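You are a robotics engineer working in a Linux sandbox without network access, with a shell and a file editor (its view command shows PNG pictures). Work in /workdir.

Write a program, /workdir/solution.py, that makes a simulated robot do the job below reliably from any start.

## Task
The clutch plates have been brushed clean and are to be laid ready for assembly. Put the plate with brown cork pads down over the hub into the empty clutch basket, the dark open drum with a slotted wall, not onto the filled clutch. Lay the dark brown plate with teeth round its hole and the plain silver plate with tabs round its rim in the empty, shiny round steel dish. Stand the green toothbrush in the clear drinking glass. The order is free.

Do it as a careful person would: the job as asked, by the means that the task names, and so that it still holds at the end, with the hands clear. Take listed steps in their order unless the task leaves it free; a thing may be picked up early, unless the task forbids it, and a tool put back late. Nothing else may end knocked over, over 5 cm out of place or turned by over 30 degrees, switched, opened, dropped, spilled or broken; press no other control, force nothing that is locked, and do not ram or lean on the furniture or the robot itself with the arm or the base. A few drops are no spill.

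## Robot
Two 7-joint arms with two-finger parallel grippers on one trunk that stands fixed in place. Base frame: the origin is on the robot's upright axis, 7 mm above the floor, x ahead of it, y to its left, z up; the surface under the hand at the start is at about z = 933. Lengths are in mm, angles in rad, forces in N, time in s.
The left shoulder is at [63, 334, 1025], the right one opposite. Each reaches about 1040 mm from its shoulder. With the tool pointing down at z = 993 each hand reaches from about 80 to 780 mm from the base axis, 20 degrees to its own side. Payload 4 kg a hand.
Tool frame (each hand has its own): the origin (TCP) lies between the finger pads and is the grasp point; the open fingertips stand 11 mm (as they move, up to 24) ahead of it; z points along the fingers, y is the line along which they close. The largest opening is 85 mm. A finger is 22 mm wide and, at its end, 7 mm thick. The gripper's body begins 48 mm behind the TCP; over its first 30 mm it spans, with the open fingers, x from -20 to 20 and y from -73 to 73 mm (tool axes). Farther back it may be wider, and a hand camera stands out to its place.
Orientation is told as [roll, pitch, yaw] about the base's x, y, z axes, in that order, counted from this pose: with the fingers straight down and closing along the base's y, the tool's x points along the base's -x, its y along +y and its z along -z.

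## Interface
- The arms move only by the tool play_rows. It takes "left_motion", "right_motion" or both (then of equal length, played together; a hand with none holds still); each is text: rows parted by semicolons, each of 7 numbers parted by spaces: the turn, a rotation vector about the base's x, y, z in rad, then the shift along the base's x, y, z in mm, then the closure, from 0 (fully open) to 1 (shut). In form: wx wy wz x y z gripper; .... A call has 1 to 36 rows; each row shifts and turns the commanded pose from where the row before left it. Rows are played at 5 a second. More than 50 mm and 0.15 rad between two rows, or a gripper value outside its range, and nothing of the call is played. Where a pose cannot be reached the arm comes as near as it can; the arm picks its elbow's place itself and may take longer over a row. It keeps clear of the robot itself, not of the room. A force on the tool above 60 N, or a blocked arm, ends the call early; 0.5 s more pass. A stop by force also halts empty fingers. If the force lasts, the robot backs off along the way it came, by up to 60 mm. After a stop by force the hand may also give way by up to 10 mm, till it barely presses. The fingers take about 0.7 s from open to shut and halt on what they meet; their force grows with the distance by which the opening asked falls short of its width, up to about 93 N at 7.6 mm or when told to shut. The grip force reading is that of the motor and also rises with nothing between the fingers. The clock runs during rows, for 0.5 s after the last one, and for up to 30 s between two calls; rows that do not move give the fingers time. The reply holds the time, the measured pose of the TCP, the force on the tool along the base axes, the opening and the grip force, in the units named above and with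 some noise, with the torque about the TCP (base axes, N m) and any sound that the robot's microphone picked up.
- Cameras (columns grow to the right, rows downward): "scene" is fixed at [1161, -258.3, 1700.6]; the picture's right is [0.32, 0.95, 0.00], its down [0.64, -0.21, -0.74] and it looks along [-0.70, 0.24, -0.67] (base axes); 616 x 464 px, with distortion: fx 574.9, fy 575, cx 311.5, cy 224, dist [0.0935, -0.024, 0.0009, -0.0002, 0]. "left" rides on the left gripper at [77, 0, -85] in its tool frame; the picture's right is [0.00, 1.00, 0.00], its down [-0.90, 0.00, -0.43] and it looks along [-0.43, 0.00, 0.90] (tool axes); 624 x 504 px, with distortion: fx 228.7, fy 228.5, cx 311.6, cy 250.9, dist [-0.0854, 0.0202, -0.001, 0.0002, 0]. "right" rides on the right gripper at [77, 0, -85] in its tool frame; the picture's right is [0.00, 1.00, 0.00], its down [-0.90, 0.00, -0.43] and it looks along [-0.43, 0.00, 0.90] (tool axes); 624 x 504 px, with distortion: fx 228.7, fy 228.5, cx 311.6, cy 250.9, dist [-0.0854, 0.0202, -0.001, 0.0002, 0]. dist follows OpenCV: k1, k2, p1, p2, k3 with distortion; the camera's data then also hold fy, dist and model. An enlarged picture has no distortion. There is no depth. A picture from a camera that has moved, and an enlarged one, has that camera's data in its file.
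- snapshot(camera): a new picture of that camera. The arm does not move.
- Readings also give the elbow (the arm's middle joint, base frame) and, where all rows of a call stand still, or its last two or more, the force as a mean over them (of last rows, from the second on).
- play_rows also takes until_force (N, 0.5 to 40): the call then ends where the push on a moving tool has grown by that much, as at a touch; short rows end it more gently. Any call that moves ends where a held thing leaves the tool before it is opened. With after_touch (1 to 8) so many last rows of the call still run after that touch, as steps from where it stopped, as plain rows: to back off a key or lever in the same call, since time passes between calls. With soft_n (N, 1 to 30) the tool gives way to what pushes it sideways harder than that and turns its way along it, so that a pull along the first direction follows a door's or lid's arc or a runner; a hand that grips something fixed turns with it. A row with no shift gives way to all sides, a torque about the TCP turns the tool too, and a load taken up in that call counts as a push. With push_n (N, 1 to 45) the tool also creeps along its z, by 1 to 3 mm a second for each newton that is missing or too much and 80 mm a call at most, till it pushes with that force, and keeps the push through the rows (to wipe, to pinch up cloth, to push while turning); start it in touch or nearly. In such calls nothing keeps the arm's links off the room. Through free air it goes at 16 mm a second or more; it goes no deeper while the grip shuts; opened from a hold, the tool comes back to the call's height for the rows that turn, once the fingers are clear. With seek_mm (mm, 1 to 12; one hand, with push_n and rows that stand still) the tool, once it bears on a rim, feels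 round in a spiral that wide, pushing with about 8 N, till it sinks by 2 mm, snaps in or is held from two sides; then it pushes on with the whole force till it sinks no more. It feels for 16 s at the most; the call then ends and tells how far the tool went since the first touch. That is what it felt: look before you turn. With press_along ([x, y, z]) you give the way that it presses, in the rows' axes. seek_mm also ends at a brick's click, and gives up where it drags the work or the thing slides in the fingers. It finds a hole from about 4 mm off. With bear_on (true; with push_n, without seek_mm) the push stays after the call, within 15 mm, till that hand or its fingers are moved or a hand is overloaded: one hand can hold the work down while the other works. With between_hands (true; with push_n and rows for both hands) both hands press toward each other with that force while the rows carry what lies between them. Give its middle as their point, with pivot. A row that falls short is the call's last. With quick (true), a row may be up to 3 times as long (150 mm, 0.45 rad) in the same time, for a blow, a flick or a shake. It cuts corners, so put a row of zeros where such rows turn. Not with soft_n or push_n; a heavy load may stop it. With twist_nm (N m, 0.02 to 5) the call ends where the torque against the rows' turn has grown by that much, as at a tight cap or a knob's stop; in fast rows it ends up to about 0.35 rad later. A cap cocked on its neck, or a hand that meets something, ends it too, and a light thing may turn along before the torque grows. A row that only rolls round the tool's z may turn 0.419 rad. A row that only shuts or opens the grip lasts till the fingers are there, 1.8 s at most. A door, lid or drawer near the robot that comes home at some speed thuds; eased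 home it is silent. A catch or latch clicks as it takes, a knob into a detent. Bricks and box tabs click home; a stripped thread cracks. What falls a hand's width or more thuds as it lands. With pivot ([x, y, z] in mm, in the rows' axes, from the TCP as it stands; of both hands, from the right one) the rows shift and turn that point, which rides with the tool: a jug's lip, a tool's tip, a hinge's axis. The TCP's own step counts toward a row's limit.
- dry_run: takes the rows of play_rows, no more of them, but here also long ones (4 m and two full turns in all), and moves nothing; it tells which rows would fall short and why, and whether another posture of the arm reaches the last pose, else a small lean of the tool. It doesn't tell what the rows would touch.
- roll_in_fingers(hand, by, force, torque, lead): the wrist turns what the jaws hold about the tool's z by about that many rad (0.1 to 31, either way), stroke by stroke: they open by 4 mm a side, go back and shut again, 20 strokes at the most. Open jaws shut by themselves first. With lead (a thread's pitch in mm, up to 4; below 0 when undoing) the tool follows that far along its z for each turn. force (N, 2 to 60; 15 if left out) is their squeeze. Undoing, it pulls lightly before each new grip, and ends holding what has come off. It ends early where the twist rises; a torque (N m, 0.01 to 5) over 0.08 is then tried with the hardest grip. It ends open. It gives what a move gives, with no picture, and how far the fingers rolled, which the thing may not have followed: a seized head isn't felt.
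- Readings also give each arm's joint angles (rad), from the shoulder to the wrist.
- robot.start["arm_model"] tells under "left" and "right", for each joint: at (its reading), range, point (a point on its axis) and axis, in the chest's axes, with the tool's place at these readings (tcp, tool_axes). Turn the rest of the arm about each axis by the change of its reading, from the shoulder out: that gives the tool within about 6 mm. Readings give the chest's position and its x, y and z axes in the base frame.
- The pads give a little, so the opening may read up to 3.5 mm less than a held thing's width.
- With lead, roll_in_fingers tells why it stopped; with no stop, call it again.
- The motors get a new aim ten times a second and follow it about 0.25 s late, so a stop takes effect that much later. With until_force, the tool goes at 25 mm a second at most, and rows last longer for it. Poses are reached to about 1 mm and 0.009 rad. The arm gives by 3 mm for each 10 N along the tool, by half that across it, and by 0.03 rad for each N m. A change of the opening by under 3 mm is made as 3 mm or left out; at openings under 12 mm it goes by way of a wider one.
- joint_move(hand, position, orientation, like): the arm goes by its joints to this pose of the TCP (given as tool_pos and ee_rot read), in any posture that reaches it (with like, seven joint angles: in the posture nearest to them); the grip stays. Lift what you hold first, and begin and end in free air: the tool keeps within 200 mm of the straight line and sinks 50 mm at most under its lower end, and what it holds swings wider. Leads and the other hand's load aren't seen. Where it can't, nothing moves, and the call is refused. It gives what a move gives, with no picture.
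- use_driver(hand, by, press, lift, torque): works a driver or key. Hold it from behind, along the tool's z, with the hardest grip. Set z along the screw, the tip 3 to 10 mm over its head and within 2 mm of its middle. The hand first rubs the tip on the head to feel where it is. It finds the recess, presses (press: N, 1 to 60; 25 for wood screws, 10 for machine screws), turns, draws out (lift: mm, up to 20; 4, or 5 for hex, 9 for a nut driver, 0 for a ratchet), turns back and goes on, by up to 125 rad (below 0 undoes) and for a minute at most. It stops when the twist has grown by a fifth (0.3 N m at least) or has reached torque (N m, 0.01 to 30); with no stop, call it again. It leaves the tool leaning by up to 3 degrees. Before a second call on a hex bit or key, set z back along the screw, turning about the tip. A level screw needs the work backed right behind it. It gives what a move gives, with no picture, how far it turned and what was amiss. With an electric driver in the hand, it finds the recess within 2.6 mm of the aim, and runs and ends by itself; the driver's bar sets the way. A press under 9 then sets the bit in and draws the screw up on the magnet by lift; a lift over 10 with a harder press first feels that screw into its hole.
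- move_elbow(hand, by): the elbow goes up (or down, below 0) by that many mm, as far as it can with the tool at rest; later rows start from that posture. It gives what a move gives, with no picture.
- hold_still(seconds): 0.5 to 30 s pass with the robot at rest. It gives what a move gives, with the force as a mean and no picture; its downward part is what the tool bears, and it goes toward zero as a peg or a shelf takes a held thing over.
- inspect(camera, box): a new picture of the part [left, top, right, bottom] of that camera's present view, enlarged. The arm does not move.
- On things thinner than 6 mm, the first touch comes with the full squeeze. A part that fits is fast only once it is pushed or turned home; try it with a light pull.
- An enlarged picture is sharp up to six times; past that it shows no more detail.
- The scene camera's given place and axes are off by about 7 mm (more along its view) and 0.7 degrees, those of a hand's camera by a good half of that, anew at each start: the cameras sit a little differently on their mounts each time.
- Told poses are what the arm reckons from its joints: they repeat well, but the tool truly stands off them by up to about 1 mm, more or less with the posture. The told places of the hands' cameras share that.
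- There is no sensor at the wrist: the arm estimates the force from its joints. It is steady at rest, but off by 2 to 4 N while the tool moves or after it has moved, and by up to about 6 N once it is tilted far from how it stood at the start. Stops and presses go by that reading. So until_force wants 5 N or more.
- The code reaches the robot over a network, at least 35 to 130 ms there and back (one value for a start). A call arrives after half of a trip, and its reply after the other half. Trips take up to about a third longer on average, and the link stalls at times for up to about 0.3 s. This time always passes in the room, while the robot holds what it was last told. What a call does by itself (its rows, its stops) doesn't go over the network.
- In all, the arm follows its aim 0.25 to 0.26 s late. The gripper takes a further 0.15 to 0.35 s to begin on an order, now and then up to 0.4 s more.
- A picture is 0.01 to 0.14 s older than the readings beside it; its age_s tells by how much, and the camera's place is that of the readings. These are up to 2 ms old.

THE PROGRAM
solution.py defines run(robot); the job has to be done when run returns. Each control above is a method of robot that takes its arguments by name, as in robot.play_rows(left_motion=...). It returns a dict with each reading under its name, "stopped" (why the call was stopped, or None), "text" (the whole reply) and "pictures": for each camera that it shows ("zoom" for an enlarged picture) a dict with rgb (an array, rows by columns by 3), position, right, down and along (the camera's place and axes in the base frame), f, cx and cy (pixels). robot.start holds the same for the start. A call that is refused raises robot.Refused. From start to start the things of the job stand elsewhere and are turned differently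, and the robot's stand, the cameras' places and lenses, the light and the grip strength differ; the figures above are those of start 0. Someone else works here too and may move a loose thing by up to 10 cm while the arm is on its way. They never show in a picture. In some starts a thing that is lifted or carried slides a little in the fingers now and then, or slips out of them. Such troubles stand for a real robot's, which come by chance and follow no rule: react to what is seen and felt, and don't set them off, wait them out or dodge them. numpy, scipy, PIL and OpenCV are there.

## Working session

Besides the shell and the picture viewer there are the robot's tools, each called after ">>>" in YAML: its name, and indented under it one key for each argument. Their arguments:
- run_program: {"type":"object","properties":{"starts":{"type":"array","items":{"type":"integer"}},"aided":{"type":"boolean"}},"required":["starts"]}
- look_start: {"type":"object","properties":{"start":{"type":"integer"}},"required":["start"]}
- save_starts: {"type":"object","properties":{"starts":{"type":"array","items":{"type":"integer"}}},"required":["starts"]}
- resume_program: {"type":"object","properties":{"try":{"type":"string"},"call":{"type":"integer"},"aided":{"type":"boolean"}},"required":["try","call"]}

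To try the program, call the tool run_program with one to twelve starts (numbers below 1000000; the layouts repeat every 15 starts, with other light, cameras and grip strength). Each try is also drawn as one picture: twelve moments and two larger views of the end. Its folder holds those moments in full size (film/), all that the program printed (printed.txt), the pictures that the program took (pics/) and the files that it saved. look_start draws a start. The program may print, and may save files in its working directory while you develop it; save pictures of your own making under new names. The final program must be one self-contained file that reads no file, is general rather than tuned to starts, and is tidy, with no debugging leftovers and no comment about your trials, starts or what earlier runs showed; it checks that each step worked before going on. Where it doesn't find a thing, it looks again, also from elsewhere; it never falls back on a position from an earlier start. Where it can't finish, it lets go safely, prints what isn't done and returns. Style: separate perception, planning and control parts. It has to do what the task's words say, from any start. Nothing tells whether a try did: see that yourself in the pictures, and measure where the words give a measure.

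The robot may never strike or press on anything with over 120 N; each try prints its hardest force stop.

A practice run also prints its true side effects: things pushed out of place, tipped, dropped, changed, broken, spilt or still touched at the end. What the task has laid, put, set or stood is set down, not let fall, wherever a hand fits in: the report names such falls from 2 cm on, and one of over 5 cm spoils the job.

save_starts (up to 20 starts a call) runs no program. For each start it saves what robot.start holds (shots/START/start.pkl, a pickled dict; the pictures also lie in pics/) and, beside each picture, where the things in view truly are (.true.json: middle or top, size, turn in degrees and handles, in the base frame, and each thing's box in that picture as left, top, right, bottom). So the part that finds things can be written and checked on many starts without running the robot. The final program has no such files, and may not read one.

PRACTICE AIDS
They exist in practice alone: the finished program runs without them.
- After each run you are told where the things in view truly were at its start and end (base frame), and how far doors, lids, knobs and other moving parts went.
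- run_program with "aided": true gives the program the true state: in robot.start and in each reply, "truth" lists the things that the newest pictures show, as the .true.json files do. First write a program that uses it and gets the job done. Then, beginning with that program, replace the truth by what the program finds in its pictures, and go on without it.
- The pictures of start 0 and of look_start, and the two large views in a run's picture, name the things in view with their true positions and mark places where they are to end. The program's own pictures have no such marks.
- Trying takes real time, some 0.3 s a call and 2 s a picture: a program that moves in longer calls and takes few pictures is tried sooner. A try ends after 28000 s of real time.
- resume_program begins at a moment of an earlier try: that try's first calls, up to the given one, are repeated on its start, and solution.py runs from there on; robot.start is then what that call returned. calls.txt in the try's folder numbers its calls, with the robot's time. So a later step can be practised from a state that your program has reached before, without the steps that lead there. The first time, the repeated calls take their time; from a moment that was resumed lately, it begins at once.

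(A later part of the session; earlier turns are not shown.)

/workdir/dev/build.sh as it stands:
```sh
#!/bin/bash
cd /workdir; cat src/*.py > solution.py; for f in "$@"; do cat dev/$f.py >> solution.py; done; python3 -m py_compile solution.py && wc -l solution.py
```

```bash
cd /workdir && cat src/d_arm.py
```

```text
# ======================================================================================
# Control
# ======================================================================================

TOOL_DOWN = np.diag([-1.0, 1.0, -1.0])
WIDE_OPEN = 85.0


class Setback(Exception):
    """A step did not work. The task may be taken up again."""


class Impasse(Setback):
    """A setback that is likely to come again as long as nothing changes."""


class OutOfReach(Setback):
    """The arm fell short of a pose."""


class Arm:
    """Moves one arm, and keeps its measured pose, its commanded pose and what it holds."""

    def __init__(self, robot, side):
        self.robot, self.side = robot, side
        self.reach = Reach(robot.start, side)
        self.outward = np.sign(self.reach.shoulder[1])
        self.read(robot.start)
        self.aim, self.opening = self.pose, min(self.gap, WIDE_OPEN)
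        self.load = None

    def read(self, reply):
        rotation = Rotation.from_euler("xyz", reply[self.side + "_ee_rot"]).as_matrix()
        self.pose = Pose(reply[self.side + "_tool_pos"], rotation @ TOOL_DOWN)
        self.gap, self.squeeze = (reply[f"{self.side}_finger_{name}"] for name in ("gap", "force"))
        self.joints = np.array(reply[self.side + "_joint angles"])
        self.elbow = np.array(reply[self.side + "_elbow"])

    def holds(self):
        return self.gap > self.opening + 2.5 or self.squeeze > 2.5

    def balls(self):
        parts = hand_balls(self.opening)
        return np.vstack(parts + (load_balls(self.load),) if self.load else parts)

    def play(self, poses, **options):
        """Go through closely spaced poses. Tells whether a touch ended the move."""
        for first in range(0, len(poses), 36):
            rows, last = [], self.aim
            for pose in poses[first:first + 36]:
                row = [*turn_vector(pose.R @ last.R.T), *(pose.p - last.p),
                       1 - self.opening / WIDE_OPEN]
                rows.append(" ".join(f"{value:.5f}" for value in row))
                last = pose
            reply = self.robot.play_rows(**{self.side + "_motion": ";".join(rows)}, **options)
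            self.read(reply)
            stop, short = reply["stopped"], any("out of reach" in key for key in reply)
            self.aim = self.pose if stop or short else last
            if short:
                raise OutOfReach("the arm fell short of a pose")
            if stop and "as much as was asked" not in stop:
                raise Setback(stop.split(";")[0])
            if stop:
                return True
        return False

    def path(self, goals, step=None):
        """Closely spaced poses along straight lines; with a load they are closer."""
        step = step or (28.0 if self.load else 44.0)
        poses = [self.aim]
        for goal in goals:
            for finer in (1, 1.5, 2.5, 5):
                line = self.reach.line(poses[-1], goal, step / finer, 0.135 / finer)
                if norm(np.diff([pose.p for pose in poses[-1:] + line], axis=0)).max() < 47:
                    break
            poses += line
        return poses[1:]

    def move(self, *goals, step=None, **options):
        return self.play(self.path(goals, step), **options)

    def travel(self, bench, goal):
        """Go over the things to a pose, and unwind the joints if they get near their ends."""
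        if self.load or abs(self.joints[[2, 4]]).max() < 1.9:
            with suppress(OutOfReach):
                return self.go_in_stages(bench, goal)
        self.unwind(bench)
        return self.go_in_stages(bench, goal)

    def go_in_stages(self, bench, goal):
        """Turning drags the elbow aside and down, so it is lifted again on the way."""
        route = plan_route(bench, self.reach, self.aim, goal, self.balls(), self.load)
        for poses in self.reach.stages(self.aim, self.path(route)):
            self.play(poses)
            if self.reach.swivel(self.pose, self.elbow) > 28 * DEG:
                with suppress(self.robot.Refused):
                    self.read(self.robot.move_elbow(hand=self.side, by=400))
                    self.aim = self.pose

    def unwind(self, bench):
        """Go up to where the joints can swing into their middle posture, and let them."""
        azimuth = np.clip(bearing(self.aim.p - self.reach.shoulder), -1, 1)
        upright = upright_pose(bench, self.reach, azimuth)
        with suppress(OutOfReach):
            self.go_in_stages(bench, upright)
        self.read(self.robot.joint_move(
            hand=self.side, position=(upright.p + 130 * heading(azimuth)).tolist(),
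            orientation=Rotation.from_matrix(upright.R @ TOOL_DOWN).as_euler("xyz").tolist(),
            like=[float(-self.outward * azimuth), 0.35, 0, 0.9, 0, 1.9, 0]))
        self.aim = self.pose

    def settle(self, goal):
        """Go to a pose close by, aiming off by as much as the arm hangs back."""
        for _ in range(3):
            if norm(goal.p - self.pose.p) < 0.35 and self.pose.angle_to(goal) < 0.005:
                break
            aim = Pose(self.aim.p + goal.p - self.pose.p, goal.R @ self.pose.R.T @ self.aim.R)
            self.move(aim, step=5)

    def feel(self, goal, step=1.5, force=6.0):
        """Creep toward a pose. Tells whether the tool touched something on the way.

        The force reading drifts, so a stop counts only if another go gets no further.
        """
        for go in range(8):
            before = self.pose
            if not self.move(goal, step=step, until_force=force):
                return False
            if go and norm(goal.p - before.p) - norm(goal.p - self.pose.p) < 0.5:
                break
        return True

    def set_fingers(self, opening, pose=None):
        self.opening = opening
        self.play([pose or self.aim] * 3)

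    def pinch_lightly(self, widest, narrowest):
        """Shut the fingers a little further at each go, until they only just hold."""
        for opening in np.arange(widest, narrowest, -0.4):
            self.set_fingers(opening)
            if self.squeeze > 4:
                break
            self.set_fingers(opening + 3.5)
```

```bash
cd /workdir && cat src/c_planning.py
```

```text
# ======================================================================================
# Planning
# ======================================================================================

CAMERA_IN_TOOL = np.array([77.0, 0.0, -85.0])
RING = {CORK: (29.1, 50.0), TABBED: (29.1, 50.0), TOOTHED: (24.5, 50.0)}
AZIMUTH_STEP = {CORK: 60, TABBED: 60, TOOTHED: 15}
PINCH_AZIMUTHS = {CORK: (30, 17, 43), TABBED: (30, 17, 43), TOOTHED: (7.5,)}
GRIP_DEPTH, TOOTH_DEPTH = 9.0, 3.0
BRUSH_OPENING, NUDGE_OPENING = 27.0, 66.0


def prism_distance(across, above):
    outside = np.hypot(np.maximum(across, 0), np.maximum(above, 0))
    return outside + np.minimum(np.maximum(across, above), 0)


def post(radius, top):
    return lambda q: prism_distance(norm(q[:, :2]) - radius, q[:, 2] - top)


def box(half_x, half_y, top):
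    return lambda q: prism_distance(np.max(abs(q[:, :2]) - (half_x, half_y), 1), q[:, 2] - top)


def rod(half, height, radius):
    return lambda q: norm(q - np.clip(q, (-half, 0, height), (half, 0, height))) - radius


def wall(foot, rim, top):
    def distance(q):
        radius = np.interp(q[:, 2], (0, top), (foot, rim))
        return prism_distance(abs(norm(q[:, :2]) - radius) - 2, q[:, 2] - top)
    return distance


SOLIDS = {
    CORK: [post(56, 4)], TABBED: [post(56, 2)], TOOTHED: [post(50, 2)],
    BASKET: [post(55, WALL_TOP), post(26.5, 29.2), post(19, HUB_TOP)],
    DISH: [wall(62, 74, 42), post(64, DISH_FLOOR)], GLASS: [wall(31, 38.5, GLASS_TOP + 1)],
    BRUSH: [rod(BRUSH_HALF, 7, 8)],
}


def load_balls(load):
    """A held thing as balls in the tool frame."""
    if load.kind == BRUSH:
        centres = np.linspace((6 - BRUSH_HALF, 0, BRUSH_AXIS), (BRUSH_HALF, 0, BRUSH_AXIS), 32)
        radius = 6.0
    else:
        rings = [arc(radius, 0, spacing=5) for radius in np.arange(47.5, RING[load.kind][0], -5)]
        if load.kind != TOOTHED:
            rings.append(repeated(6, arc(53, 0, -10, 10, spacing=5)))
        centres, radius = np.vstack(rings)[:, :3] + UP * 2.5, 2.5
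    return np.c_[load.pose.world(centres * load.scale), np.full(len(centres), radius)]


class Bench:
    """What is known of the table top and the things on it.

    A thing that is absent has been lifted, or was not seen where it is listed. Some way left of
    the things the table has ended, and room is left there for furniture as high as a chair's back.
    """

    FURNITURE_HEIGHT = 180.0

    def __init__(self, level):
        self.level, self.left_end = level, 0.0
        self.things, self.absent = {}, set()
        self.blocks, self.places_seen = [], []

    def put(self, thing):
        self.things[thing.kind] = thing
        self.absent.discard(thing.kind)
        self.places_seen.append(thing.p)
        self.left_end = max(self.left_end, thing.p[1] + 190)

    def with_only(self, kind):
        """The table as it would be with nothing on it or beside it but this thing."""
        bare = Bench(self.level)
        bare.things, bare.left_end = {kind: self.things[kind]}, np.inf
        return bare

    def add_block(self, pose, size):
        self.blocks = [block for block in self.blocks if norm(block[0].p - pose.p) > 130]
        self.blocks.append((pose, size))

    def set_level(self, level):
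        self.level = level
        for kind, thing in self.things.items():
            if kind not in PLATES and not self.at_goal(kind):
                self.things[kind] = thing.at(thing.pose.raised(level - thing.p[2]))

    def at_goal(self, kind, within=45.0):
        """Whether a thing was last known to be over or in its goal."""
        thing, goal = self.things.get(kind), self.things.get(GOALS.get(kind))
        return bool(thing and goal) and norm((thing.p - goal.p)[:2]) < within

    def is_laid(self, plate):
        """Whether a plate lies on the basket's floor, or all below the dish's rim."""
        within, height, play = (6, 1, 8) if plate.kind == CORK else (24, DISH_FLOOR + 2, 10)
        return self.at_goal(plate.kind, within) and abs(plate.p[2] - self.level - height) < play

    def is_on_block(self, thing):
        """Whether a thing is a plate that lies flat and raised, but not on one of the goals."""
        return (thing.kind in PLATES and thing.p[2] > self.level + 28 and thing.pose.tilt < 5 * DEG
                and all(norm((thing.p - other.p)[:2]) > 70 for other in self.things.values()
                        if other.kind in GOALS.values()))

    def edge_ahead(self, plate, direction):
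        """The way from a plate's middle to that edge of its block which lies in this direction.

        None if there is no such edge, or if the plate would have to go along the brink of another.
        """
        for pose, size in self.blocks:
            place, along = pose.local(plate.p), direction @ pose.R
            axis = np.argmax(abs(along[:2]))
            if box(*size)(place[None])[0] < 5 and abs(along[axis]) > 0.96:
                sign = np.sign(along[axis])
                way = max(size[axis] - sign * place[axis], 1.0)
                end = place + along * max(way - 12, 0)
                if size[1 - axis] - max(abs(place[1 - axis]), abs(end[1 - axis])) > min(way, 22):
                    return pose.R[:, axis] * sign * way
        return None

    def beyond_things(self, place):
        """How far a place lies outside the span of the things, where the table is sure to be."""
        corners = list(self.places_seen)
        for pose, size in self.blocks:
            corners += [pose.world(np.multiply(size, (*signs, 0)))
                        for signs in itertools.product((-1, 1), repeat=2)]
        hull = cv2.convexHull(np.float32(corners)[:, :2].copy())
        return -cv2.pointPolygonTest(hull, place[:2].tolist(), True)

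    def room_round(self, place, skip):
        """How far a place on the table is from the nearest thing or block."""
        return self.clearance(Pose(place), np.zeros((1, 4)), skip, self.level)

    def leads_away(self, place, direction):
        """Whether a direction leads away from all the things, to where the table may end."""
        middle = np.mean([thing.p for thing in self.things.values()], 0)
        return unit((place - middle)[:2]) @ unit(direction[:2]) > 0.75

    def clearance(self, tool, balls, skip=(), above=-np.inf):
        """The least distance from balls that ride on the tool to the table and the things.

        The table and the blocks are left out if their tops are not above the given height.
        """
        centres, radii = tool.world(balls[:, :3]), balls[:, 3]
        heights = centres[:, 2] - self.level
        least = np.min(prism_distance(self.left_end - centres[:, 1],
                                      heights - self.FURNITURE_HEIGHT) - radii)
        if self.level > above:
            least = min(least, np.min(heights - radii))
        for pose, size in self.blocks:
            if pose.p[2] + size[2] > above:
                least = min(least, np.min(box(*size)(pose.local(centres)) - radii))
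        for thing in self.things.values():
            if thing.kind not in skip and thing.kind not in self.absent:
                q = thing.pose.local(centres) / thing.scale
                for solid in SOLIDS[thing.kind]:
                    least = min(least, np.min(solid(q) * thing.scale - radii))
        return least


class Reach:
    """One arm's reach, with the elbow taken to be up."""

    NEAR, FAR = 300.0, 722.0

    def __init__(self, start, side):
        model = start["arm_model"][side]
        joints = np.array(model["point"])
        self.shoulder = np.append(joints[0, :2], joints[1, 2]) + start["chest position"]
        self.upper = norm(joints[3] - joints[1])
        self.fore = norm(joints[5] - joints[3])
        self.hand = norm(model["tcp"] - joints[5])

    def wrist(self, tool):
        return tool.p - self.hand * tool.R[:, 2] - self.shoulder

    def posture(self, tool):
        """The wrist's bend, its twist, and the part of the twist that its last joint makes."""
        span = norm(self.wrist(tool))
        cosine = (span ** 2 + self.fore ** 2 - self.upper ** 2) / (2 * span * self.fore)
        forearm = axes(UP, self.wrist(tool)) @ turn([0, -np.arccos(np.clip(cosine, -1, 1)), 0])
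        hand = forearm.T @ tool.R
        bend = swing(UP, hand[:, 2])
        return norm(bend), turn_vector(turn(-bend) @ hand)[2], -bearing(hand[2])

    def strain(self, *tools):
        """How awkward these poses are: near 0 when easy, infinite when out of reach."""
        worst = 0.0
        for tool in tools:
            wrist, (bend, *twists) = self.wrist(tool), self.posture(tool)
            span, twist = norm(wrist), np.abs(twists).max()
            if not (self.NEAR < span < self.FAR and bend < 1.95 and twist < 2.95
                    and wrist[0] > 60 and norm(wrist[:2]) > 140):
                return np.inf
            worst = max(worst, ((span - 520) / 200) ** 4 + (twist / 2.6) ** 4
                        + (bend - 1.0) ** 4 + (bearing(wrist) / 1.4) ** 4
                        + (190 / norm(wrist[:2])) ** 6)
        return worst

    def swivel(self, tool, elbow):
        """By what angle the elbow has swung aside from its highest place."""
        return abs(bearing((elbow - self.shoulder) @ axes(UP, self.wrist(tool))))

    def stages(self, start, poses):
        """A path cut into parts, in each of which the hand and the arm turn by a radian or so."""
        turns = np.cumsum([a.angle_to(b) + abs(bearing(self.wrist(b)) - bearing(self.wrist(a)))
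                           for a, b in itertools.pairwise([start, *poses])])
        cuts = np.searchsorted(turns, np.linspace(0, turns[-1], 2 + int(turns[-1] / 1.4))[:-1])
        return [poses[first:last] for first, last in itertools.pairwise([*cuts, len(poses)])]

    def within(self, tool):
        """The pose, shifted level as far as is needed to bring the wrist into reach."""
        wrist = self.wrist(tool)
        span = np.clip(norm(wrist), self.NEAR - 10, self.FAR + 4)
        level = np.sqrt(max(span ** 2 - wrist[2] ** 2, 1.0))
        return tool.moved((level - norm(wrist[:2])) * heading(bearing(wrist)))

    def line(self, a, b, step, angle):
        """Poses from a to b in small steps, twisting the way that the wrist can."""
        lean = swing(a.R[:, 2], b.R[:, 2])
        spin = turn_vector((turn(lean) @ a.R).T @ b.R)[2]
        twist = self.posture(b)[1] - self.posture(a)[1]
        spin = twist + wrap(spin - twist)
        count = int(np.ceil(max(1, norm(b.p - a.p) / step, np.hypot(norm(lean), spin) / angle)))
        return [self.within(Pose(a.p + (b.p - a.p) * t, turn(lean * t) @ a.R @ turn(UP * spin * t)))
                for t in np.arange(1, count) / count] + [b]


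def headroom(bench, tool, balls):
    """By how much a pose has to be raised to be well clear of the table and the things."""
    lift = 0.0
    while (room := bench.clearance(tool.raised(lift), balls)) < 17:
        lift += max(17 - room, 3)
    return lift


def plan_detour(bench, reach, a, b, load):
    """A way point that keeps a load low, level and over bare table for much of its way."""

    def risk(place):
        overlap = 60 - bench.room_round(place, [GOALS[load.kind]])
        return np.clip(overlap / 8, 0, 5) + max(bench.beyond_things(place), 0) / 12

    def cost(via):
        corners = [np.append((tool @ load.pose).p[:2], bench.level) for tool in (a, via, b)]
        bend = max(reach.posture(tool)[0] for tool in reach.line(via.raised(60), b, 60, 0.4))
        return 30 * reach.strain(via, via.raised(60)) + 3000 * max(bend - 1.88, 0) + sum(
            norm(end - start) * (1 + tilt + np.mean([*map(risk, np.linspace(start, end, 12))]))
            for (start, end), tilt in zip(itertools.pairwise(corners), (0, (b @ load.pose).tilt)))

    line = reach.line(a, b, 20, 0.12)
    aside, low = heading(bearing(b.p - a.p) + np.pi / 2), min(a.p[2], b.p[2])
    offsets, vias = sorted(range(-160, 161, 20), key=abs), []
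    for share, offset in itertools.product((0.5, 0.35, 0.65, 0.2, 0.05), offsets):
        tool = line[int(share * len(line))]
        tool = tool.turned(swing((tool @ load.pose).R[:, 2], UP), tool.p)
        vias.append(tool.moved(aside * offset).raised(low - tool.p[2]))
    return min(vias, key=cost)


def plan_route(bench, reach, a, b, balls, load):
    """Way points from a to b that rise only where the things call for it."""
    corners = [a, b]
    if load and norm((b.p - a.p)[:2]) > 120:
        corners.insert(1, plan_detour(bench, reach, a, b, load))
    line = [a] + [tool for ends in itertools.pairwise(corners)
                  for tool in reach.line(*ends, 12 if load else 20, 0.065)]
    needs = np.array([headroom(bench, tool, balls) for tool in line])
    way = []
    for index in [*range(0, len(line) - 1, 2), len(line) - 1]:
        slope = 12 * np.maximum(abs(np.arange(len(line)) - index) - 2, 0)
        way.append(reach.within(line[index].raised(np.max(needs - slope))))
    return [tool for tool in way if min(tool.apart(a), tool.apart(b)) > 1] + [b]


def upright_pose(bench, reach, azimuth):
    """A pose high up in this direction from the shoulder, with the upper arm about upright."""
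    place = reach.shoulder + 310 * heading(azimuth)
    return Pose([*place[:2], bench.level + 280], axes(heading(azimuth), -UP))


def view_pose(point, azimuth, pitch, distance, aim, beside):
    """A tool pose whose camera sees the point, by aim toward the fingers and by beside off them."""
    ahead = heading(azimuth)
    R = axes(ahead, ahead * np.sin(pitch) - UP * np.cos(pitch))
    ray = R @ unit([-np.sin(aim), np.tan(beside), np.cos(aim)])
    return Pose(point - distance * ray - R @ CAMERA_IN_TOOL, R)


def plan_view(bench, reach, point, balls, aside=0, pitch=15, distance=200, aim=14, beside=0):
    """An easy view of a point that comes near to the one asked for (in degrees), or None."""
    outward = bearing(point - reach.shoulder)
    changes = itertools.product((0, -25, 25, -50, 50, -80, 80), (0, -12, 12, -24, 24, 36),
                                (0, 30, 60, 100))
    best, least = None, np.inf
    for cost, d_aside, d_pitch, further in sorted((np.abs(c) @ (1, 2, 0.6), *c) for c in changes):
        if cost >= least:
            break
        tool = view_pose(point, outward + (aside + d_aside) * DEG, (pitch + d_pitch) * DEG,
                         distance + further, aim * DEG, beside * DEG)
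        cost += 15 * reach.strain(tool)
        if cost < least and bench.clearance(tool, balls) > 25:
            best, least = tool, cost
    return best


@dataclass
class Grip:
    """How a thing is taken.

    hold is the tool's pose in the thing's frame, with the fingertips level with its underside;
    they are meant to sink by depth below that. edge is the way to the edge of the thing's block,
    if it has to be drawn out over it first.
    """

    hold: Pose
    opening: float
    squeeze: float
    cost: float
    depth: float = 0.0
    edge: np.ndarray = None

    def on(self, thing, height=0.0):
        return thing.pose @ self.hold.raised(height)


def pinch_pose(corner, ahead, pitch, width):
    """The tool pitched toward ahead, camera on that side, its pads' lowest edge at corner."""
    R = axes(ahead, ahead * np.sin(pitch) - UP * np.cos(pitch))
    return Pose(corner - R @ [-11 * np.sign(pitch), 0, fingertip(width)], R)


def finger_section(pitch, depth):
    """A pitched finger's width at this height, and how far its corner lies ahead of the middle."""
    behind = depth * np.tan(pitch)
    chord = min(behind + depth / np.tan(pitch), 22 / np.cos(pitch))
    return chord, behind - chord / 2


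def ring_grips(plate, pitches, depth):
    """Grips across the ring between two tabs, with one finger in the hole and one outside.

    pitches gives the cost of each pitch. A pinch, which has no depth, fits between two teeth.
    """
    inner, outer = np.multiply(RING[plate.kind], plate.scale)
    firsts, play = ((30,), 6) if depth else (PINCH_AZIMUTHS[plate.kind], 9)
    squeeze = 6.5 + (TOOTH_DEPTH if plate.kind == TOOTHED and not depth else 0)
    for (degrees, cost), first in itertools.product(pitches.items(), firsts):
        pitch = degrees * DEG
        chord, lead = finger_section(pitch, depth)
        width = outer - np.sqrt(inner ** 2 - chord ** 2 / 4)
        for step, side in itertools.product(range(0, 360, AZIMUTH_STEP[plate.kind]), (-90, 90)):
            outward, ahead = heading((first + step) * DEG), heading((first + step + side) * DEG)
            corner = outward * (outer - width / 2) + ahead * lead
            yield Grip(pinch_pose(corner, ahead, pitch, width), width + play, width - squeeze,
                       cost + (first != firsts[0]), depth), plate.pose.R @ outward


def plate_grips(bench, plate):
    """Deep grips where the fingertips can get below the plate, and pinches where they can't.

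    Flat fingertips ride up over so thin an edge; the corners of a pitched tool bite on it.
    The cork plate is thicker, and a finger that went far through it would meet the hub.
    """
    if plate.kind == CORK:
        deep = ring_grips(plate, {45: 0, 35: 0.5, 55: 1}, 2.5)
        pinches = ring_grips(plate, {45: 10, 55: 11, 35: 12, 25: 15}, 0.0)
    else:
        deep = ring_grips(plate, {30: 0, 40: 0.5, 20: 1, 50: 1.5, 10: 4}, GRIP_DEPTH)
        pinches = ring_grips(plate, {57: 10, 51: 13, 45: 17}, 0.0)
    for grip, outward in deep:
        if plate.kind != CORK and plate.pose.tilt < 5 * DEG:
            grip.edge = bench.edge_ahead(plate, outward)
        if grip.edge is not None:
            grip.cost += norm(grip.edge) / 20 + 5 * bench.leads_away(plate.p, grip.edge)
            yield grip
        elif not bench.is_on_block(plate) and bench.clearance(
                grip.on(plate, -grip.depth), hand_balls(grip.opening)[0], [plate.kind]) > 0:
            yield grip
    for grip, _ in pinches:
        yield grip


def brush_grips():
    """Pinches across the handle or else the neck or the head, with the camera toward the head."""
    places = ((4, 13), (-6, 13), (18, 10), (30, 7.5), (44, 6.5), (76, 12))
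    for (along, width), play, pitch, roll, skew in itertools.product(
            places, (14, 8), (-25, -12, 0, 12), (0, -9, 9), (0, -10, 10)):
        middle = np.array([along, 0.0, 0.0])
        hold = pinch_pose(middle, heading(skew * DEG), pitch * DEG, width)
        hold = hold.turned([roll * DEG, 0, 0], middle + UP * BRUSH_AXIS).raised(abs(roll) * 0.3)
        cost = (abs(along - 4) / 16 + (14 - play) / 5 + abs(pitch + 25) / 40
                + abs(roll) / 3 + abs(skew) / 6)
        yield Grip(hold, width + play + abs(skew) / 3, width - 6.5, cost)


def lowest_clear(bench, tool, balls):
    """The tool pose lowered until the balls come within 4 mm of something."""
    for step in (16, 4, 1):
        while bench.clearance(tool.raised(-step), balls) > 4:
            tool = tool.raised(-step)
    return tool


def basket_releases(bench, load):
    """Tool poses that hold the plate over the hub with its tabs above the slots."""
    basket = bench.things[BASKET]
    held = load.pose.inverse()
    for k in range(6):
        plate = basket.pose @ Pose(UP * (HUB_TOP * basket.scale - 6), turn(UP * k * np.pi / 3))
        yield plate @ held


def dish_releases(bench, load):
    """Tool poses that hold the plate as low in the dish as the hand fits.

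    The plate is about level; for a dish that is hard to reach, its far edge may be raised.
    """
    dish, bare = bench.things[DISH], bench.with_only(DISH)
    held = load.pose.inverse()
    ahead = heading(bearing(held.R[:, 2]))
    inward = -heading(bearing(held.world([-11, 0, fingertip(22)])))
    balls = np.vstack([*hand_balls(34), load_balls(load)])

    def lowered(lean, unpitch, shift):
        tilt = (np.cross(UP, inward) * lean + np.cross(UP, ahead) * unpitch) * DEG
        plate = Pose(dish.p + unit(2 * inward + ahead) * shift + UP * 70, turn(tilt))
        return lowest_clear(bare, plate @ held, balls)

    level = min(itertools.product((0, 4, 8), (0, 4, 8), (0, 3, 6)),
                key=lambda way: (lowered(*way) @ load.pose).p[2] + sum(way) / 2)
    return [tool.turned(UP * angle, dish.p)
            for tool in (lowered(*level), lowered(0, -16, 0), lowered(0, -24, 0))
            for angle in np.arange(0, 360, 10) * DEG]


def glass_releases(bench, load):
    """Tool poses that stand the handle on the glass's floor, leaning toward the far rim."""
    glass = bench.things[GLASS]
    held = load.pose.inverse()
    end = np.array([6 - BRUSH_HALF, 0, BRUSH_AXIS]) * load.scale
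    hand = np.vstack(hand_balls(BRUSH_OPENING - 4))
    for lean in np.arange(30, 8, -2) * DEG:
        R = turn([0, lean - np.pi / 2, 0])
        foot = glass.p + np.array([-18, 0, GLASS_FLOOR + 6]) * glass.scale
        tool = Pose(foot - R @ end, R) @ held
        if bench.with_only(GLASS).clearance(tool, hand) > 4:
            break
    return [tool.turned(UP * angle, glass.p) for angle in np.arange(0, 360, 10) * DEG]


def way_in(bench, load, release):
    """Poses by which the load comes down to its release."""
    if load.kind == BRUSH:
        lean = heading(bearing((release @ load.pose).R[:, 0]))
        return [release.moved(UP * 98 * bench.things[GLASS].scale + lean * 14)]
    if load.kind == CORK:
        return [release.raised(18)]
    return [release.moved(UP * 46 - heading(bearing(release.R[:, 0])) * 20), release.raised(36)]


RELEASES = {BASKET: basket_releases, DISH: dish_releases, GLASS: glass_releases}


def crowding(clearance, least):
    return np.inf if clearance < least else 2.0 * np.exp((least - clearance) / 6)


def plan_release(bench, reach, load, near=None):
    """The easiest tool pose at which to let the load go, and its cost."""
    goal = GOALS[load.kind]
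    skip = [goal] + [kind for kind in GOALS if GOALS[kind] == goal]
    hand = np.vstack(hand_balls(34))
    best, least = None, np.inf
    for tool in RELEASES[goal](bench, load):
        cost = reach.strain(tool, *way_in(bench, load, tool))
        if load.kind in PLATES:
            cost += 60 * max((tool @ load.pose).tilt - 12 * DEG, 0)
        if near is not None:
            cost += 20 * tool.angle_to(near)
        if cost < least:
            cost += crowding(bench.clearance(tool, hand, skip), 6.0)
        if cost < least:
            best, least = tool, cost
    return best, least


def plan_nudge(bench, reach, plate):
    """How to press on a plate that hangs on the basket, and a turn that takes it past the slots."""
    opening = NUDGE_OPENING * plate.scale
    hand = np.vstack(hand_balls(opening))
    period = OUTLINES[CORK].period
    sweep = np.copysign(1.1 * period, wrap(bench.things[BASKET].pose.yaw - plate.pose.yaw, period))
    top = plate.p + UP * (3 + 40 * np.sin(plate.pose.tilt))
    best, least = None, np.inf
    for yaw, pitch in itertools.product(np.arange(0, 360, 15) * DEG, np.array([0, 12, 24]) * DEG):
        tool = pinch_pose(top, heading(yaw), pitch, opening)
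        tools = [tool.turned(UP * angle, top) for angle in np.linspace(0, sweep, 5)]
        room = min(bench.clearance(other, hand, [CORK, BASKET]) for other in tools)
        slope = abs(tool.R[:, 1] @ plate.pose.R[:, 2])
        cost = reach.strain(*tools, tool.raised(55)) + crowding(room, 3.0) + 10 * (pitch - slope)
        if cost < least:
            best, least = tool, cost
    return best, sweep


def plan_grip(bench, reach, thing, avoid=()):
    """The easiest grip from which the thing can also be put in its place, and its cost."""
    options = []
    for grip in brush_grips() if thing.kind == BRUSH else plate_grips(bench, thing):
        tools = [grip.on(thing), grip.on(thing, -grip.depth)]
        if grip.edge is not None:
            tools[1] = tools[1].moved(grip.edge - 8 * unit(grip.edge))
        cost = grip.cost + reach.strain(*tools, grip.on(thing, 60), tools[1].raised(60))
        if cost < np.inf:
            fingers, rest = hand_balls(grip.opening)
            room = min(min(bench.clearance(tool, fingers, [thing.kind], thing.p[2] + 10),
                           bench.clearance(tool, rest, [thing.kind])) for tool in tools)
            cost += crowding(room, 3.0)
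            cost += sum(1.5 for tool in avoid if tool.angle_to(tools[0]) < 0.15)
            options.append((cost, grip))
    best, least, known = None, np.inf, {}
    for cost, grip in sorted(options, key=lambda option: option[0]):
        if cost >= least:
            break
        load = thing.at(grip.hold.inverse())
        key = tuple(np.round(np.r_[load.p, 20 * load.pose.R[:, 0 if thing.kind == BRUSH else 2]]))
        if key not in known:
            known[key] = plan_release(bench, reach, load)[1]
        if cost + known[key] < least:
            best, least = grip, cost + known[key]
    return best, least


def drag_target(bench, reach, plate):
    """Where a plate could be drawn: on into the dish, else to where it can be gripped, or None."""
    if GOALS[plate.kind] == DISH and bench.at_goal(plate.kind, 55):
        floor = bench.things[DISH].p + UP * DISH_FLOOR
        return floor + 9 * heading(bearing(plate.p - floor))
    start, places = np.append(plate.p[:2], bench.level), []
    for way, angle in itertools.product((25, 45, 70), np.arange(0, 360, 10) * DEG):
        place = start + way * heading(angle)
        rooms = [bench.room_round(point, [plate.kind]) for point in np.linspace(start, place, 8)]
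        if (min(rooms) > min(rooms[0] - 1, 52)
                and bench.beyond_things(place) < max(bench.beyond_things(start), -30)):
            places.append((way / 10 - min(rooms[-1], 90), place))
    for _, place in sorted(places, key=lambda entry: entry[0])[:6]:
        if plan_grip(bench, reach, plate.at(Pose(place, plate.pose.flat().R)))[0]:
            return place
    return None


def plan_drag(bench, reach, plate):
    """How shut fingers get into a plate's hole, and their pull; None if that is of no use."""
    target = drag_target(bench, reach, plate)
    if target is None:
        return None
    along, depth = heading(bearing(target - plate.p)), np.clip(plate.p[2] - target[2] - 3, 0, 18)
    hand = np.vstack(hand_balls(0))
    best, least = None, np.inf
    for yaw, pitch in itertools.product(np.arange(0, 360, 15) * DEG, np.arange(5, 51, 15) * DEG):
        corner = plate.p + 5 * along - depth * UP + heading(yaw) * finger_section(pitch, depth)[1]
        tool = pinch_pose(corner, heading(yaw), pitch, 0)
        pull = (target + along * (RING[plate.kind][0] - 10) - corner) * (1, 1, 0)
        tools = [tool.raised(4).moved(pull * share) for share in np.linspace(0, 1, 6)]
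        room = min(bench.clearance(other, hand, PLATES) for other in tools)
        cost = (reach.strain(*tools, tool.raised(70)) + crowding(room, -1.0) + 3 * pitch
                + abs(tool.R[:, 1] @ along))
        if cost < least:
            best, least = (tool, pull), cost
    return best
```

```bash
cd /workdir && cat dev/x_near.py dev/x_hang.py dev/spy.py; cat dev/sum.py | head -40
```

```text
# experiment: let each plate go once, close to its goal
_rng=np.random.default_rng();_done=set();_tr=Arm.travel;_LIMIT=1100
def _drop(self,bench,goal):
    if not self.load or self.load.kind in _done: return _tr(self,bench,goal)
    k=self.load.kind
    path=self.path(plan_route(bench,self.reach,self.aim,goal,self.balls(),self.load),step=8)
    want=_rng.uniform(10,100) if k==CORK else _rng.uniform(28,80)
    d=[norm(((t@self.load.pose).p-bench.things[GOALS[k]].p)[:2]) for t in path]
    i=min(len(d)-1,([x<want for x in d]+[True]).index(True))
    self.play(path[:i+1]);o=self.opening;_done.add(k)
    self.set_fingers(self.gap+9);self.set_fingers(o)
    raise Setback('FORCED DROP at %d'%d[i])
Arm.travel=_drop
_wa=Worker.work_at
Worker.work_at=lambda s,k,n:_wa(s,k,n) if k in PLATES else None
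for _n in('drag','ease_in'): wrapf(Worker,_n,lambda r,w,t,n=_n:D(n.upper(),err(t)))
# experiment: cork first, released off its slots; then the brush
GOALS_ORDER=[CORK]
_rng=np.random.default_rng()
_lu=Worker.line_up
def _bad(self,release):
    _lu(self,release);a=_rng.choice([-1,1])*_rng.uniform(9,28);D('FORCED twist %.0f'%a)
    self.arm.move(self.arm.aim.turned(UP*a*DEG,self.bench.things[BASKET].p),step=4);Worker.line_up=_lu
Worker.line_up=_bad
_wa=Worker.work_at
Worker.work_at=lambda s,k,n:_wa(s,k,n) if k in GOALS_ORDER else None
_LIMIT=260

# ---- development wrapper ----
import pickle, sys, time as _time
_NAMES={'cork-lined clutch plate':CORK,'tabbed clutch plate':TABBED,'toothed clutch plate':TOOTHED,'empty clutch basket':BASKET,'steel parts dish':DISH,'green toothbrush':BRUSH,'tumbler':GLASS}
np.set_printoptions(precision=1,suppress=True)
_LIMIT=520
class Spy:
    def __init__(s,robot):
        s.r=robot;s.start=robot.start;s.Refused=robot.Refused;s.T={};s.note(robot.start);s.n=0;s.last=robot.start
    def note(s,r):
        for o in r.get('truth') or []:
            k=_NAMES.get(o['name'],o['name'])
            if 'offcut' in o['name']: k='square' if max(o['size'])<150 else 'long'
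            if 'centre' in o: s.T[k]=o
    def __getattr__(s,n):
        def f(**kw):
            if s.last['clock']>_LIMIT: raise SystemError('time limit')
            s.n+=1;r=getattr(s.r,n)(**kw);s.note(r)
            if 'clock' in r: s.last=r
            if 'left_elbow' in r:
                fr=sys._getframe(1);lab=[]
                while fr:
                    if fr.f_code.co_name not in('g','play','move'): lab.append(fr.f_code.co_name)
                    fr=fr.f_back
                _TR.append(dict(n=s.n,call=n,kw=kw,lab='<'.join(lab[:5]),r={k:v for k,v in r.items() if k not in('pictures','truth')}));pickle.dump(_TR,open('trace.pkl','wb'))
            ex=[k for k in r if k not in s.start and 'times' not in k and 'mean' not in k]
            if n=='joint_move' or (r['stopped'] and 'was asked' not in r['stopped']) or any('reach' in k or 'sound' in k or 'hear' in k for k in ex): D('  !',n,str(r['stopped'])[:70],[(k[:50],str(r[k])[:100]) for k in ex if 'allow' not in k and 'stopped' not in k])
            return r
        return f
    def thing(s,k):
        o=s.T[k];return Thing(k,Pose(o['centre'][:2]+[o['foot_top_z'][0] if o['tilt']<2 else o['centre'][2]-1],turn(UP*o['yaw']*DEG)))
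_F=open('debug.txt','w');_LOG=[];_S=[];_TR=[]
def D(*a): print('%5.1f #%d'%(_S[0].last['clock'],_S[0].n),*a,file=_F,flush=True)
def err(t):
    s='%s %d,%d,%d t%.0f s%.3f'%(t.kind[:6],*t.p,t.pose.tilt/DEG,t.scale)
    if t.kind in _S[0].T:
        q=_S[0].thing(t.kind);s+=' E %.1f,%.1f,%.1f y%.0f T%d'%(*(t.p-q.p),wrap(t.pose.yaw-q.pose.yaw,OUTLINES[t.kind].period or 1e-6)/DEG,_S[0].T[t.kind]['tilt'])
    return s
def wrapf(owner,name,after):
    f=owner[name] if isinstance(owner,dict) else getattr(owner,name)
    def g(*a,**k):
        r=f(*a,**k);after(r,*a,**k);return r
    owner.__setitem__(name,g) if isinstance(owner,dict) else setattr(owner,name,g)
def _view(v,eye,point,radius):
    A=eye.arm;fr=sys._getframe(2);lab=[]
    while fr and len(lab)<4:
        if fr.f_code.co_name not in('g','close_up'): lab.append(fr.f_code.co_name)
        fr=fr.f_back
    _LOG.append(dict(n=_S[0].n,label='<'.join(lab),T=dict(_S[0].T),p=A.pose.p,R=A.pose.R,gap=A.gap,point=point,radius=radius,corr=(eye.correction.p,eye.correction.R),load=A.load and (A.load.kind,A.load.p,A.load.pose.R,A.load.scale),calls=[]))
def _call(name):
    def after(m,view,t,*a,**k):
        _LOG[-1]['calls'].append((name,t.kind,t.p,t.pose.R,t.scale,a,k,m and (m.thing.p,m.thing.pose.R)));pickle.dump(_LOG,open('log.pkl','wb'))
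        (m or not _LOG[-1]['label'].startswith('scan')) and D(' ',name[:8],'[%s]'%_LOG[-1]['label'].split('<')[0],'sup %.2f vis %.2f %s'%(m.support,m.shown.mean(),err(m.thing)) if m else 'NONE '+err(t))
    return after
wrapf(Eye,'view',_view);wrapf(Eye,'from_afar',lambda v,e,t:_view(v,e,t.p,0))
wrapf(globals(),'follow_goal',lambda r,v,g:D('  goal',err(r) if r else 'NONE','unseen' if r is g else ''))
for _n in('recognise','follow'): wrapf(globals(),_n,_call(_n))
wrapf(globals(),'standing_share',lambda r,*a:D('  stands',r))
wrapf(globals(),'is_filled',lambda r,*a:r and D('  filled'))
wrapf(Bench,'add_block',lambda r,b,p,z:D(' block',p.p,int(p.yaw/DEG),np.array(z),[(o['centre'],o['yaw']) for k,o in _S[0].T.items() if k in('square','long') and norm(o['centre']-p.p)<100]))
wrapf(Bench,'set_level',lambda r,b,l:D('level',err(b.things[BASKET]),[(e.correction.p,turn_vector(e.correction.R)/DEG*10) for e in _S[1].scout.eyes.values() if e.calibrated]))
wrapf(Scout,'is_real',lambda r,s,a,m:r or D('  UNREAL',err(m.thing)))
wrapf(globals(),'place_bar',lambda r,v,b,l:D('  bar3d',len(v),err(r) if r else 'NONE',_S[0].T.get(BRUSH,{}).get('foot_top_z')))
wrapf(Worker,'__init__',lambda r,w,*a:_S.append(w))
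wrapf(Worker,'touch_down',lambda t,w,*a:D(' touch',w.arm.side,'pitch %d'%(180.5-w.arm.pose.tilt/DEG),err(t)))
wrapf(Worker,'draw_over_edge',lambda t,w,p,g:D(' drawn depth %.1f'%(g.on(t).p[2]-w.arm.pose.p[2]),err(t),'margin',[round(-float(box(*np.array(o['size'][:2])/2,99)(Pose(o['centre'],turn(UP*o['yaw']*DEG)).local(t.p)[None])[0]),1) for k,o in _S[0].T.items() if k in('square','long') and norm(o['centre']-t.p)<110]))
wrapf(Worker,'pick',lambda t,w,*a:D('picked gap',w.arm.gap,'force',_S[0].last[w.arm.side+'_finger_force']))
_K=[];wrapf(Bench,'put',lambda r,b,t:_K.append(t))
wrapf(Worker,'let_go',lambda t,w,*a:D('let go',err(_K[-1])))
_run=run;_print=print
def print(*a,**k):
    _print(*a,**k)
    if 'file' not in k: D('PRINT',*a)
def run(robot):
    _S.append(Spy(robot))
    try: _run(_S[0])
    except SystemError: print('TIME LIMIT')
    D('cpu',_time.process_time())
import sys,glob,re,pickle,numpy as np
# per run: did it end with everything in place (truth as last seen), and the setbacks
for run in sorted(glob.glob('runs/%s_*'%sys.argv[1])):
    L=open(run+'/debug.txt').read().splitlines()
    print(run[5:],L[-1][:12],'|',' | '.join(l.split()[1]+' '+l.split('PRINT ')[1].replace(' plate','').replace('the ','')[:48] for l in L if 'PRINT' in l))
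```

```bash
cd /workdir && cp -r src dev/src_v6 && dev/build.sh spy x_near
```

```text
2070 solution.py
```

>>> run_program:
  starts: [47,2,17,113,118,106,5,9]
  aided: true

```text
start 47: the program ran to its end; ended at 507 s after 378 calls; force stops 0; side effects: none; picture: runs/038_start47/film.png
truly, at the start (base frame, mm): cork-lined clutch plate middle [821.0, 206.0, 944.0], turned -98.0 degrees; clutch basket top [707.0, 42.0, 945.0], turned -92.0 degrees; toothed clutch plate middle [631.0, -156.0, 988.0], turned -92.0 degrees; steel parts dish middle [865.0, -3.0, 963.0], turned -92.0 degrees; tabbed clutch plate middle [651.0, 214.0, 993.0], turned -92.0 degrees; green toothbrush middle [582.0, 164.0, 950.0], turned -91.0 degrees; tumbler middle [478.0, -359.0, 988.0], turned 82.0 degrees; wood offcut middle [631.0, -156.0, 965.0], turned -2.0 degrees
truly, at the end (base frame, mm): cork-lined clutch plate middle [707.0, 42.0, 947.0], turned -91.0 degrees; clutch basket top [706.0, 42.0, 945.0], turned -92.0 degrees; toothed clutch plate middle [867.0, -5.0, 959.0], turned -18.0 degrees; steel parts dish middle [865.0, -3.0, 963.0], turned -92.0 degrees; tabbed clutch plate middle [865.0, 0.0, 957.0], turned -29.0 degrees; green toothbrush middle [582.0, 164.0, 950.0], turned -91.0 degrees; tumbler middle [478.0, -359.0, 988.0], turned 82.0 degrees
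tabbed plate: the tabbed plate has moved
tabbed plate: FORCED DROP at 58
toothed plate: FORCED DROP at 60
cork plate: FORCED DROP at 68
Done.

start 2: the program ran to its end; ended at 339 s after 245 calls; force stops 0; side effects: none; picture: runs/038_start2/film.png
truly, at the start (base frame, mm): cork-lined clutch plate middle [821.0, 205.0, 944.0], turned -98.0 degrees; clutch basket top [707.0, 42.0, 945.0], turned -92.0 degrees; toothed clutch plate middle [631.0, -157.0, 988.0], turned -92.0 degrees; steel parts dish middle [865.0, -3.0, 963.0], turned -92.0 degrees; tabbed clutch plate middle [651.0, 214.0, 993.0], turned -92.0 degrees; green toothbrush middle [582.0, 163.0, 950.0], turned -91.0 degrees; tumbler middle [477.0, -359.0, 988.0], turned 82.0 degrees; wood offcut middle [631.0, -157.0, 965.0], turned -2.0 degrees
truly, at the end (base frame, mm): cork-lined clutch plate middle [705.0, 40.0, 947.0], turned -92.0 degrees; clutch basket top [706.0, 41.0, 945.0], turned -92.0 degrees; toothed clutch plate middle [851.0, 0.0, 965.0], turned -110.0 degrees; steel parts dish middle [867.0, -4.0, 963.0], turned -91.0 degrees; tabbed clutch plate middle [871.0, -5.0, 957.0], turned -57.0 degrees; green toothbrush middle [582.0, 163.0, 950.0], turned -91.0 degrees; tumbler middle [477.0, -359.0, 988.0], turned 82.0 degrees
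truly, parts that move: idle screw of the near carburettor turns from 0 (shut) to 720 (open) degrees: 0 at the start, 0 to 0 on the way, 0 at the end
tabbed plate: FORCED DROP at 41
toothed plate: FORCED DROP at 48
cork plate: FORCED DROP at 74
Done.

start 17: the program ran to its end; ended at 328 s after 231 calls; force stops 0; side effects: none; picture: runs/038_start17/film.png
truly, at the start (base frame, mm): cork-lined clutch plate middle [821.0, 206.0, 944.0], turned -98.0 degrees; clutch basket top [707.0, 42.0, 945.0], turned -92.0 degrees; toothed clutch plate middle [631.0, -156.0, 988.0], turned -92.0 degrees; steel parts dish middle [865.0, -3.0, 963.0], turned -92.0 degrees; tabbed clutch plate middle [651.0, 214.0, 993.0], turned -92.0 degrees; green toothbrush middle [582.0, 164.0, 950.0], turned -91.0 degrees; tumbler middle [478.0, -359.0, 988.0], turned 82.0 degrees; wood offcut middle [631.0, -156.0, 965.0], turned -2.0 degrees; wood offcut middle [681.0, 222.0, 967.0], turned -92.0 degrees
truly, at the end (base frame, mm): cork-lined clutch plate middle [707.0, 42.0, 947.0], turned -90.0 degrees; clutch basket top [706.0, 42.0, 945.0], turned -92.0 degrees; toothed clutch plate middle [864.0, 6.0, 959.0], turned -107.0 degrees; steel parts dish middle [866.0, -3.0, 963.0], turned -92.0 degrees; tabbed clutch plate middle [870.0, -5.0, 957.0], turned -39.0 degrees; green toothbrush middle [582.0, 164.0, 950.0], turned -91.0 degrees; tumbler middle [478.0, -359.0, 988.0], turned 82.0 degrees
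tabbed plate: FORCED DROP at 47
toothed plate: FORCED DROP at 39
cork plate: FORCED DROP at 61
Done.

start 113: the program ran to its end; ended at 426 s after 324 calls; force stops 0; side effects: none; picture: runs/038_start113/film.png
truly, at the start (base frame, mm): cork-lined clutch plate middle [764.0, 306.0, 939.0], turned -127.0 degrees; clutch basket top [549.0, 148.0, 941.0], turned -88.0 degrees; toothed clutch plate middle [486.0, -55.0, 983.0], turned -88.0 degrees; steel parts dish middle [710.0, 114.0, 959.0], turned -88.0 degrees; tabbed clutch plate middle [483.0, 317.0, 988.0], turned -88.0 degrees; green toothbrush middle [416.0, 104.0, 945.0], turned 123.0 degrees; tumbler middle [460.0, -360.0, 984.0], turned -53.0 degrees; wood offcut middle [486.0, -55.0, 960.0], turned 2.0 degrees; wood offcut middle [512.0, 327.0, 963.0], turned -88.0 degrees; empty clutch basket middle [549.0, 148.0, 963.0], turned -88.0 degrees
truly, at the end (base frame, mm): cork-lined clutch plate middle [549.0, 148.0, 942.0], turned -88.0 degrees; clutch basket top [549.0, 148.0, 941.0], turned -88.0 degrees; toothed clutch plate middle [714.0, 122.0, 954.0], turned -89.0 degrees; steel parts dish middle [706.0, 124.0, 959.0], turned -80.0 degrees; tabbed clutch plate middle [706.0, 126.0, 952.0], turned -24.0 degrees; green toothbrush middle [416.0, 104.0, 945.0], turned 123.0 degrees; tumbler middle [460.0, -360.0, 984.0], turned -53.0 degrees
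truly, parts that move: idle screw of the near carburettor turns from 0 (shut) to 720 (open) degrees: 0 at the start, 0 to 0 on the way, 0 at the end
tabbed plate: FORCED DROP at 44
toothed plate: FORCED DROP at 36
toothed plate: the toothed plate does not sit right in the fingers
cork plate: the cork plate has moved
cork plate: FORCED DROP at 21
Done.

start 118: the program ran to its end; ended at 552 s after 419 calls; force stops 0; side effects: bag was pushed out of place; picture: runs/038_start118/film.png
truly, at the start (base frame, mm): cork-lined clutch plate middle [741.0, 270.0, 938.0], turned 135.0 degrees; clutch basket top [535.0, 121.0, 939.0], turned -87.0 degrees; toothed clutch plate middle [474.0, -82.0, 982.0], turned -87.0 degrees; steel parts dish middle [696.0, 88.0, 957.0], turned -87.0 degrees; tabbed clutch plate middle [467.0, 289.0, 987.0], turned -87.0 degrees; green toothbrush middle [355.0, 227.0, 944.0], turned -100.0 degrees; tumbler middle [514.0, -385.0, 982.0], turned 88.0 degrees; wood offcut middle [474.0, -82.0, 959.0], turned 3.0 degrees; wood offcut middle [497.0, 299.0, 961.0], turned -87.0 degrees; empty clutch basket middle [535.0, 121.0, 962.0], turned -87.0 degrees
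truly, at the end (base frame, mm): cork-lined clutch plate middle [533.0, 123.0, 941.0], turned -146.0 degrees; clutch basket top [534.0, 123.0, 939.0], turned -87.0 degrees; toothed clutch plate middle [728.0, 94.0, 953.0], turned 173.0 degrees; steel parts dish middle [730.0, 84.0, 957.0], turned -87.0 degrees; tabbed clutch plate middle [733.0, 84.0, 951.0], turned -25.0 degrees; green toothbrush middle [349.0, 153.0, 944.0], turned -100.0 degrees; tumbler middle [514.0, -385.0, 982.0], turned 88.0 degrees; oiling brush middle [584.0, -543.0, 944.0], turned 93.0 degrees
truly, parts that move: idle screw of the near carburettor turns from 0 (shut) to 720 (open) degrees: 0 at the start, 0 to 0 on the way, 0 at the end
tabbed plate: FORCED DROP at 27
toothed plate: FORCED DROP at 69
toothed plate: stopped in row 5 (left hand): the held thing left the tool
toothed plate: the fingers missed the toothed plate
toothed plate: stopped in row 4 (left hand): the held thing left the tool
toothed plate: stopped in row 5 (left hand): the held thing left the tool
toothed plate: stopped in row 5 (right hand): the held thing left the tool
cork plate: FORCED DROP at 19
Done.

start 106: the program ran to its end; ended at 434 s after 332 calls; force stops 0; side effects: none; picture: runs/038_start106/film.png
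truly, at the start (base frame, mm): cork-lined clutch plate middle [704.0, 329.0, 944.0], turned 168.0 degrees; clutch basket top [580.0, 99.0, 945.0], turned -89.0 degrees; toothed clutch plate middle [514.0, -103.0, 988.0], turned -89.0 degrees; steel parts dish middle [741.0, 62.0, 963.0], turned -89.0 degrees; tabbed clutch plate middle [517.0, 269.0, 993.0], turned -89.0 degrees; green toothbrush middle [357.0, 147.0, 950.0], turned -115.0 degrees; tumbler middle [454.0, -457.0, 988.0], turned -118.0 degrees; wood offcut middle [514.0, -103.0, 965.0], turned 1.0 degrees; empty clutch basket middle [580.0, 99.0, 967.0], turned -89.0 degrees
truly, at the end (base frame, mm): cork-lined clutch plate middle [579.0, 100.0, 947.0], turned 31.0 degrees; clutch basket top [580.0, 99.0, 945.0], turned -89.0 degrees; toothed clutch plate middle [736.0, 62.0, 959.0], turned -99.0 degrees; steel parts dish middle [741.0, 62.0, 963.0], turned -89.0 degrees; tabbed clutch plate middle [746.0, 61.0, 957.0], turned -41.0 degrees; green toothbrush middle [357.0, 147.0, 950.0], turned -115.0 degrees; tumbler middle [454.0, -457.0, 988.0], turned -118.0 degrees
truly, parts that move: idle screw of the near carburettor turns from 0 (shut) to 720 (open) degrees: 0 at the start, 0 to 0 on the way, 0 at the end
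tabbed plate: stopped in row 10 (left hand): the held thing left the tool
tabbed plate: FORCED DROP at 53
tabbed plate: stopped in row 5 (left hand): the held thing left the tool
toothed plate: FORCED DROP at 36
cork plate: FORCED DROP at 36
Done.

start 5: the program ran to its end; ended at 383 s after 286 calls; force stops 0; side effects: none; picture: runs/038_start5/film.png
truly, at the start (base frame, mm): cork-lined clutch plate middle [735.0, 219.0, 949.0], turned 22.0 degrees; clutch basket top [518.0, 54.0, 950.0], turned -96.0 degrees; toothed clutch plate middle [426.0, -137.0, 993.0], turned -96.0 degrees; steel parts dish middle [673.0, -4.0, 969.0], turned -96.0 degrees; tabbed clutch plate middle [478.0, 231.0, 998.0], turned -96.0 degrees; green toothbrush middle [324.0, 85.0, 955.0], turned -77.0 degrees; tumbler middle [332.0, -348.0, 994.0], turned 134.0 degrees; wood offcut middle [426.0, -137.0, 970.0], turned -6.0 degrees; wood offcut middle [508.0, 236.0, 973.0], turned -96.0 degrees; empty clutch basket middle [518.0, 54.0, 973.0], turned -96.0 degrees; hardwood board middle [674.0, -214.0, 954.0], turned -96.0 degrees; red rag middle [700.0, -187.0, 965.0], its own corners [[569.0, -135.0, 961.0], [628.0, -272.0, 961.0], [807.0, -278.0, 959.0], [726.0, -91.0, 955.0]], 54% lying open
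truly, at the end (base frame, mm): cork-lined clutch plate middle [517.0, 53.0, 952.0], turned -157.0 degrees; clutch basket top [516.0, 53.0, 950.0], turned -97.0 degrees; toothed clutch plate middle [669.0, -14.0, 970.0], turned -124.0 degrees; steel parts dish middle [685.0, -11.0, 969.0], turned -103.0 degrees; tabbed clutch plate middle [690.0, -12.0, 962.0], turned -41.0 degrees; green toothbrush middle [324.0, 85.0, 955.0], turned -77.0 degrees; tumbler middle [332.0, -348.0, 994.0], turned 134.0 degrees; oiling brush middle [463.0, -609.0, 955.0], turned 84.0 degrees; steel wash tray middle [569.0, -611.0, 985.0], turned -96.0 degrees
tabbed plate: FORCED DROP at 31
toothed plate: FORCED DROP at 56
cork plate: FORCED DROP at 19
cork plate: stopped in row 1 (left hand): the arm was blocked (upper arm on something outside)
Done.

start 9: the program ran to its end; ended at 452 s after 316 calls; force stops 0; side effects: none; picture: runs/038_start9/film.png
truly, at the start (base frame, mm): cork-lined clutch plate middle [665.0, 225.0, 941.0], turned 157.0 degrees; clutch basket top [532.0, 65.0, 942.0], turned -89.0 degrees; toothed clutch plate middle [464.0, -136.0, 985.0], turned -89.0 degrees; steel parts dish middle [693.0, 26.0, 960.0], turned -89.0 degrees; tabbed clutch plate middle [471.0, 236.0, 990.0], turned -89.0 degrees; green toothbrush middle [304.0, -36.0, 946.0], turned -77.0 degrees; tumbler middle [383.0, -430.0, 985.0], turned -41.0 degrees; wood offcut middle [464.0, -136.0, 962.0], turned 1.0 degrees; wood offcut middle [501.0, 245.0, 964.0], turned -89.0 degrees; empty clutch basket middle [532.0, 65.0, 965.0], turned -89.0 degrees
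truly, at the end (base frame, mm): cork-lined clutch plate middle [529.0, 66.0, 944.0], turned -26.0 degrees; clutch basket top [528.0, 66.0, 942.0], turned -87.0 degrees; toothed clutch plate middle [691.0, 25.0, 955.0], turned -120.0 degrees; steel parts dish middle [694.0, 24.0, 960.0], turned -91.0 degrees; tabbed clutch plate middle [692.0, 24.0, 954.0], turned -19.0 degrees; green toothbrush middle [304.0, -36.0, 946.0], turned -77.0 degrees; tumbler middle [383.0, -430.0, 985.0], turned -41.0 degrees; oiling brush middle [557.0, -600.0, 947.0], turned 91.0 degrees
tabbed plate: FORCED DROP at 67
toothed plate: the toothed plate has moved
toothed plate: FORCED DROP at 25
cork plate: FORCED DROP at 22
Done.
```

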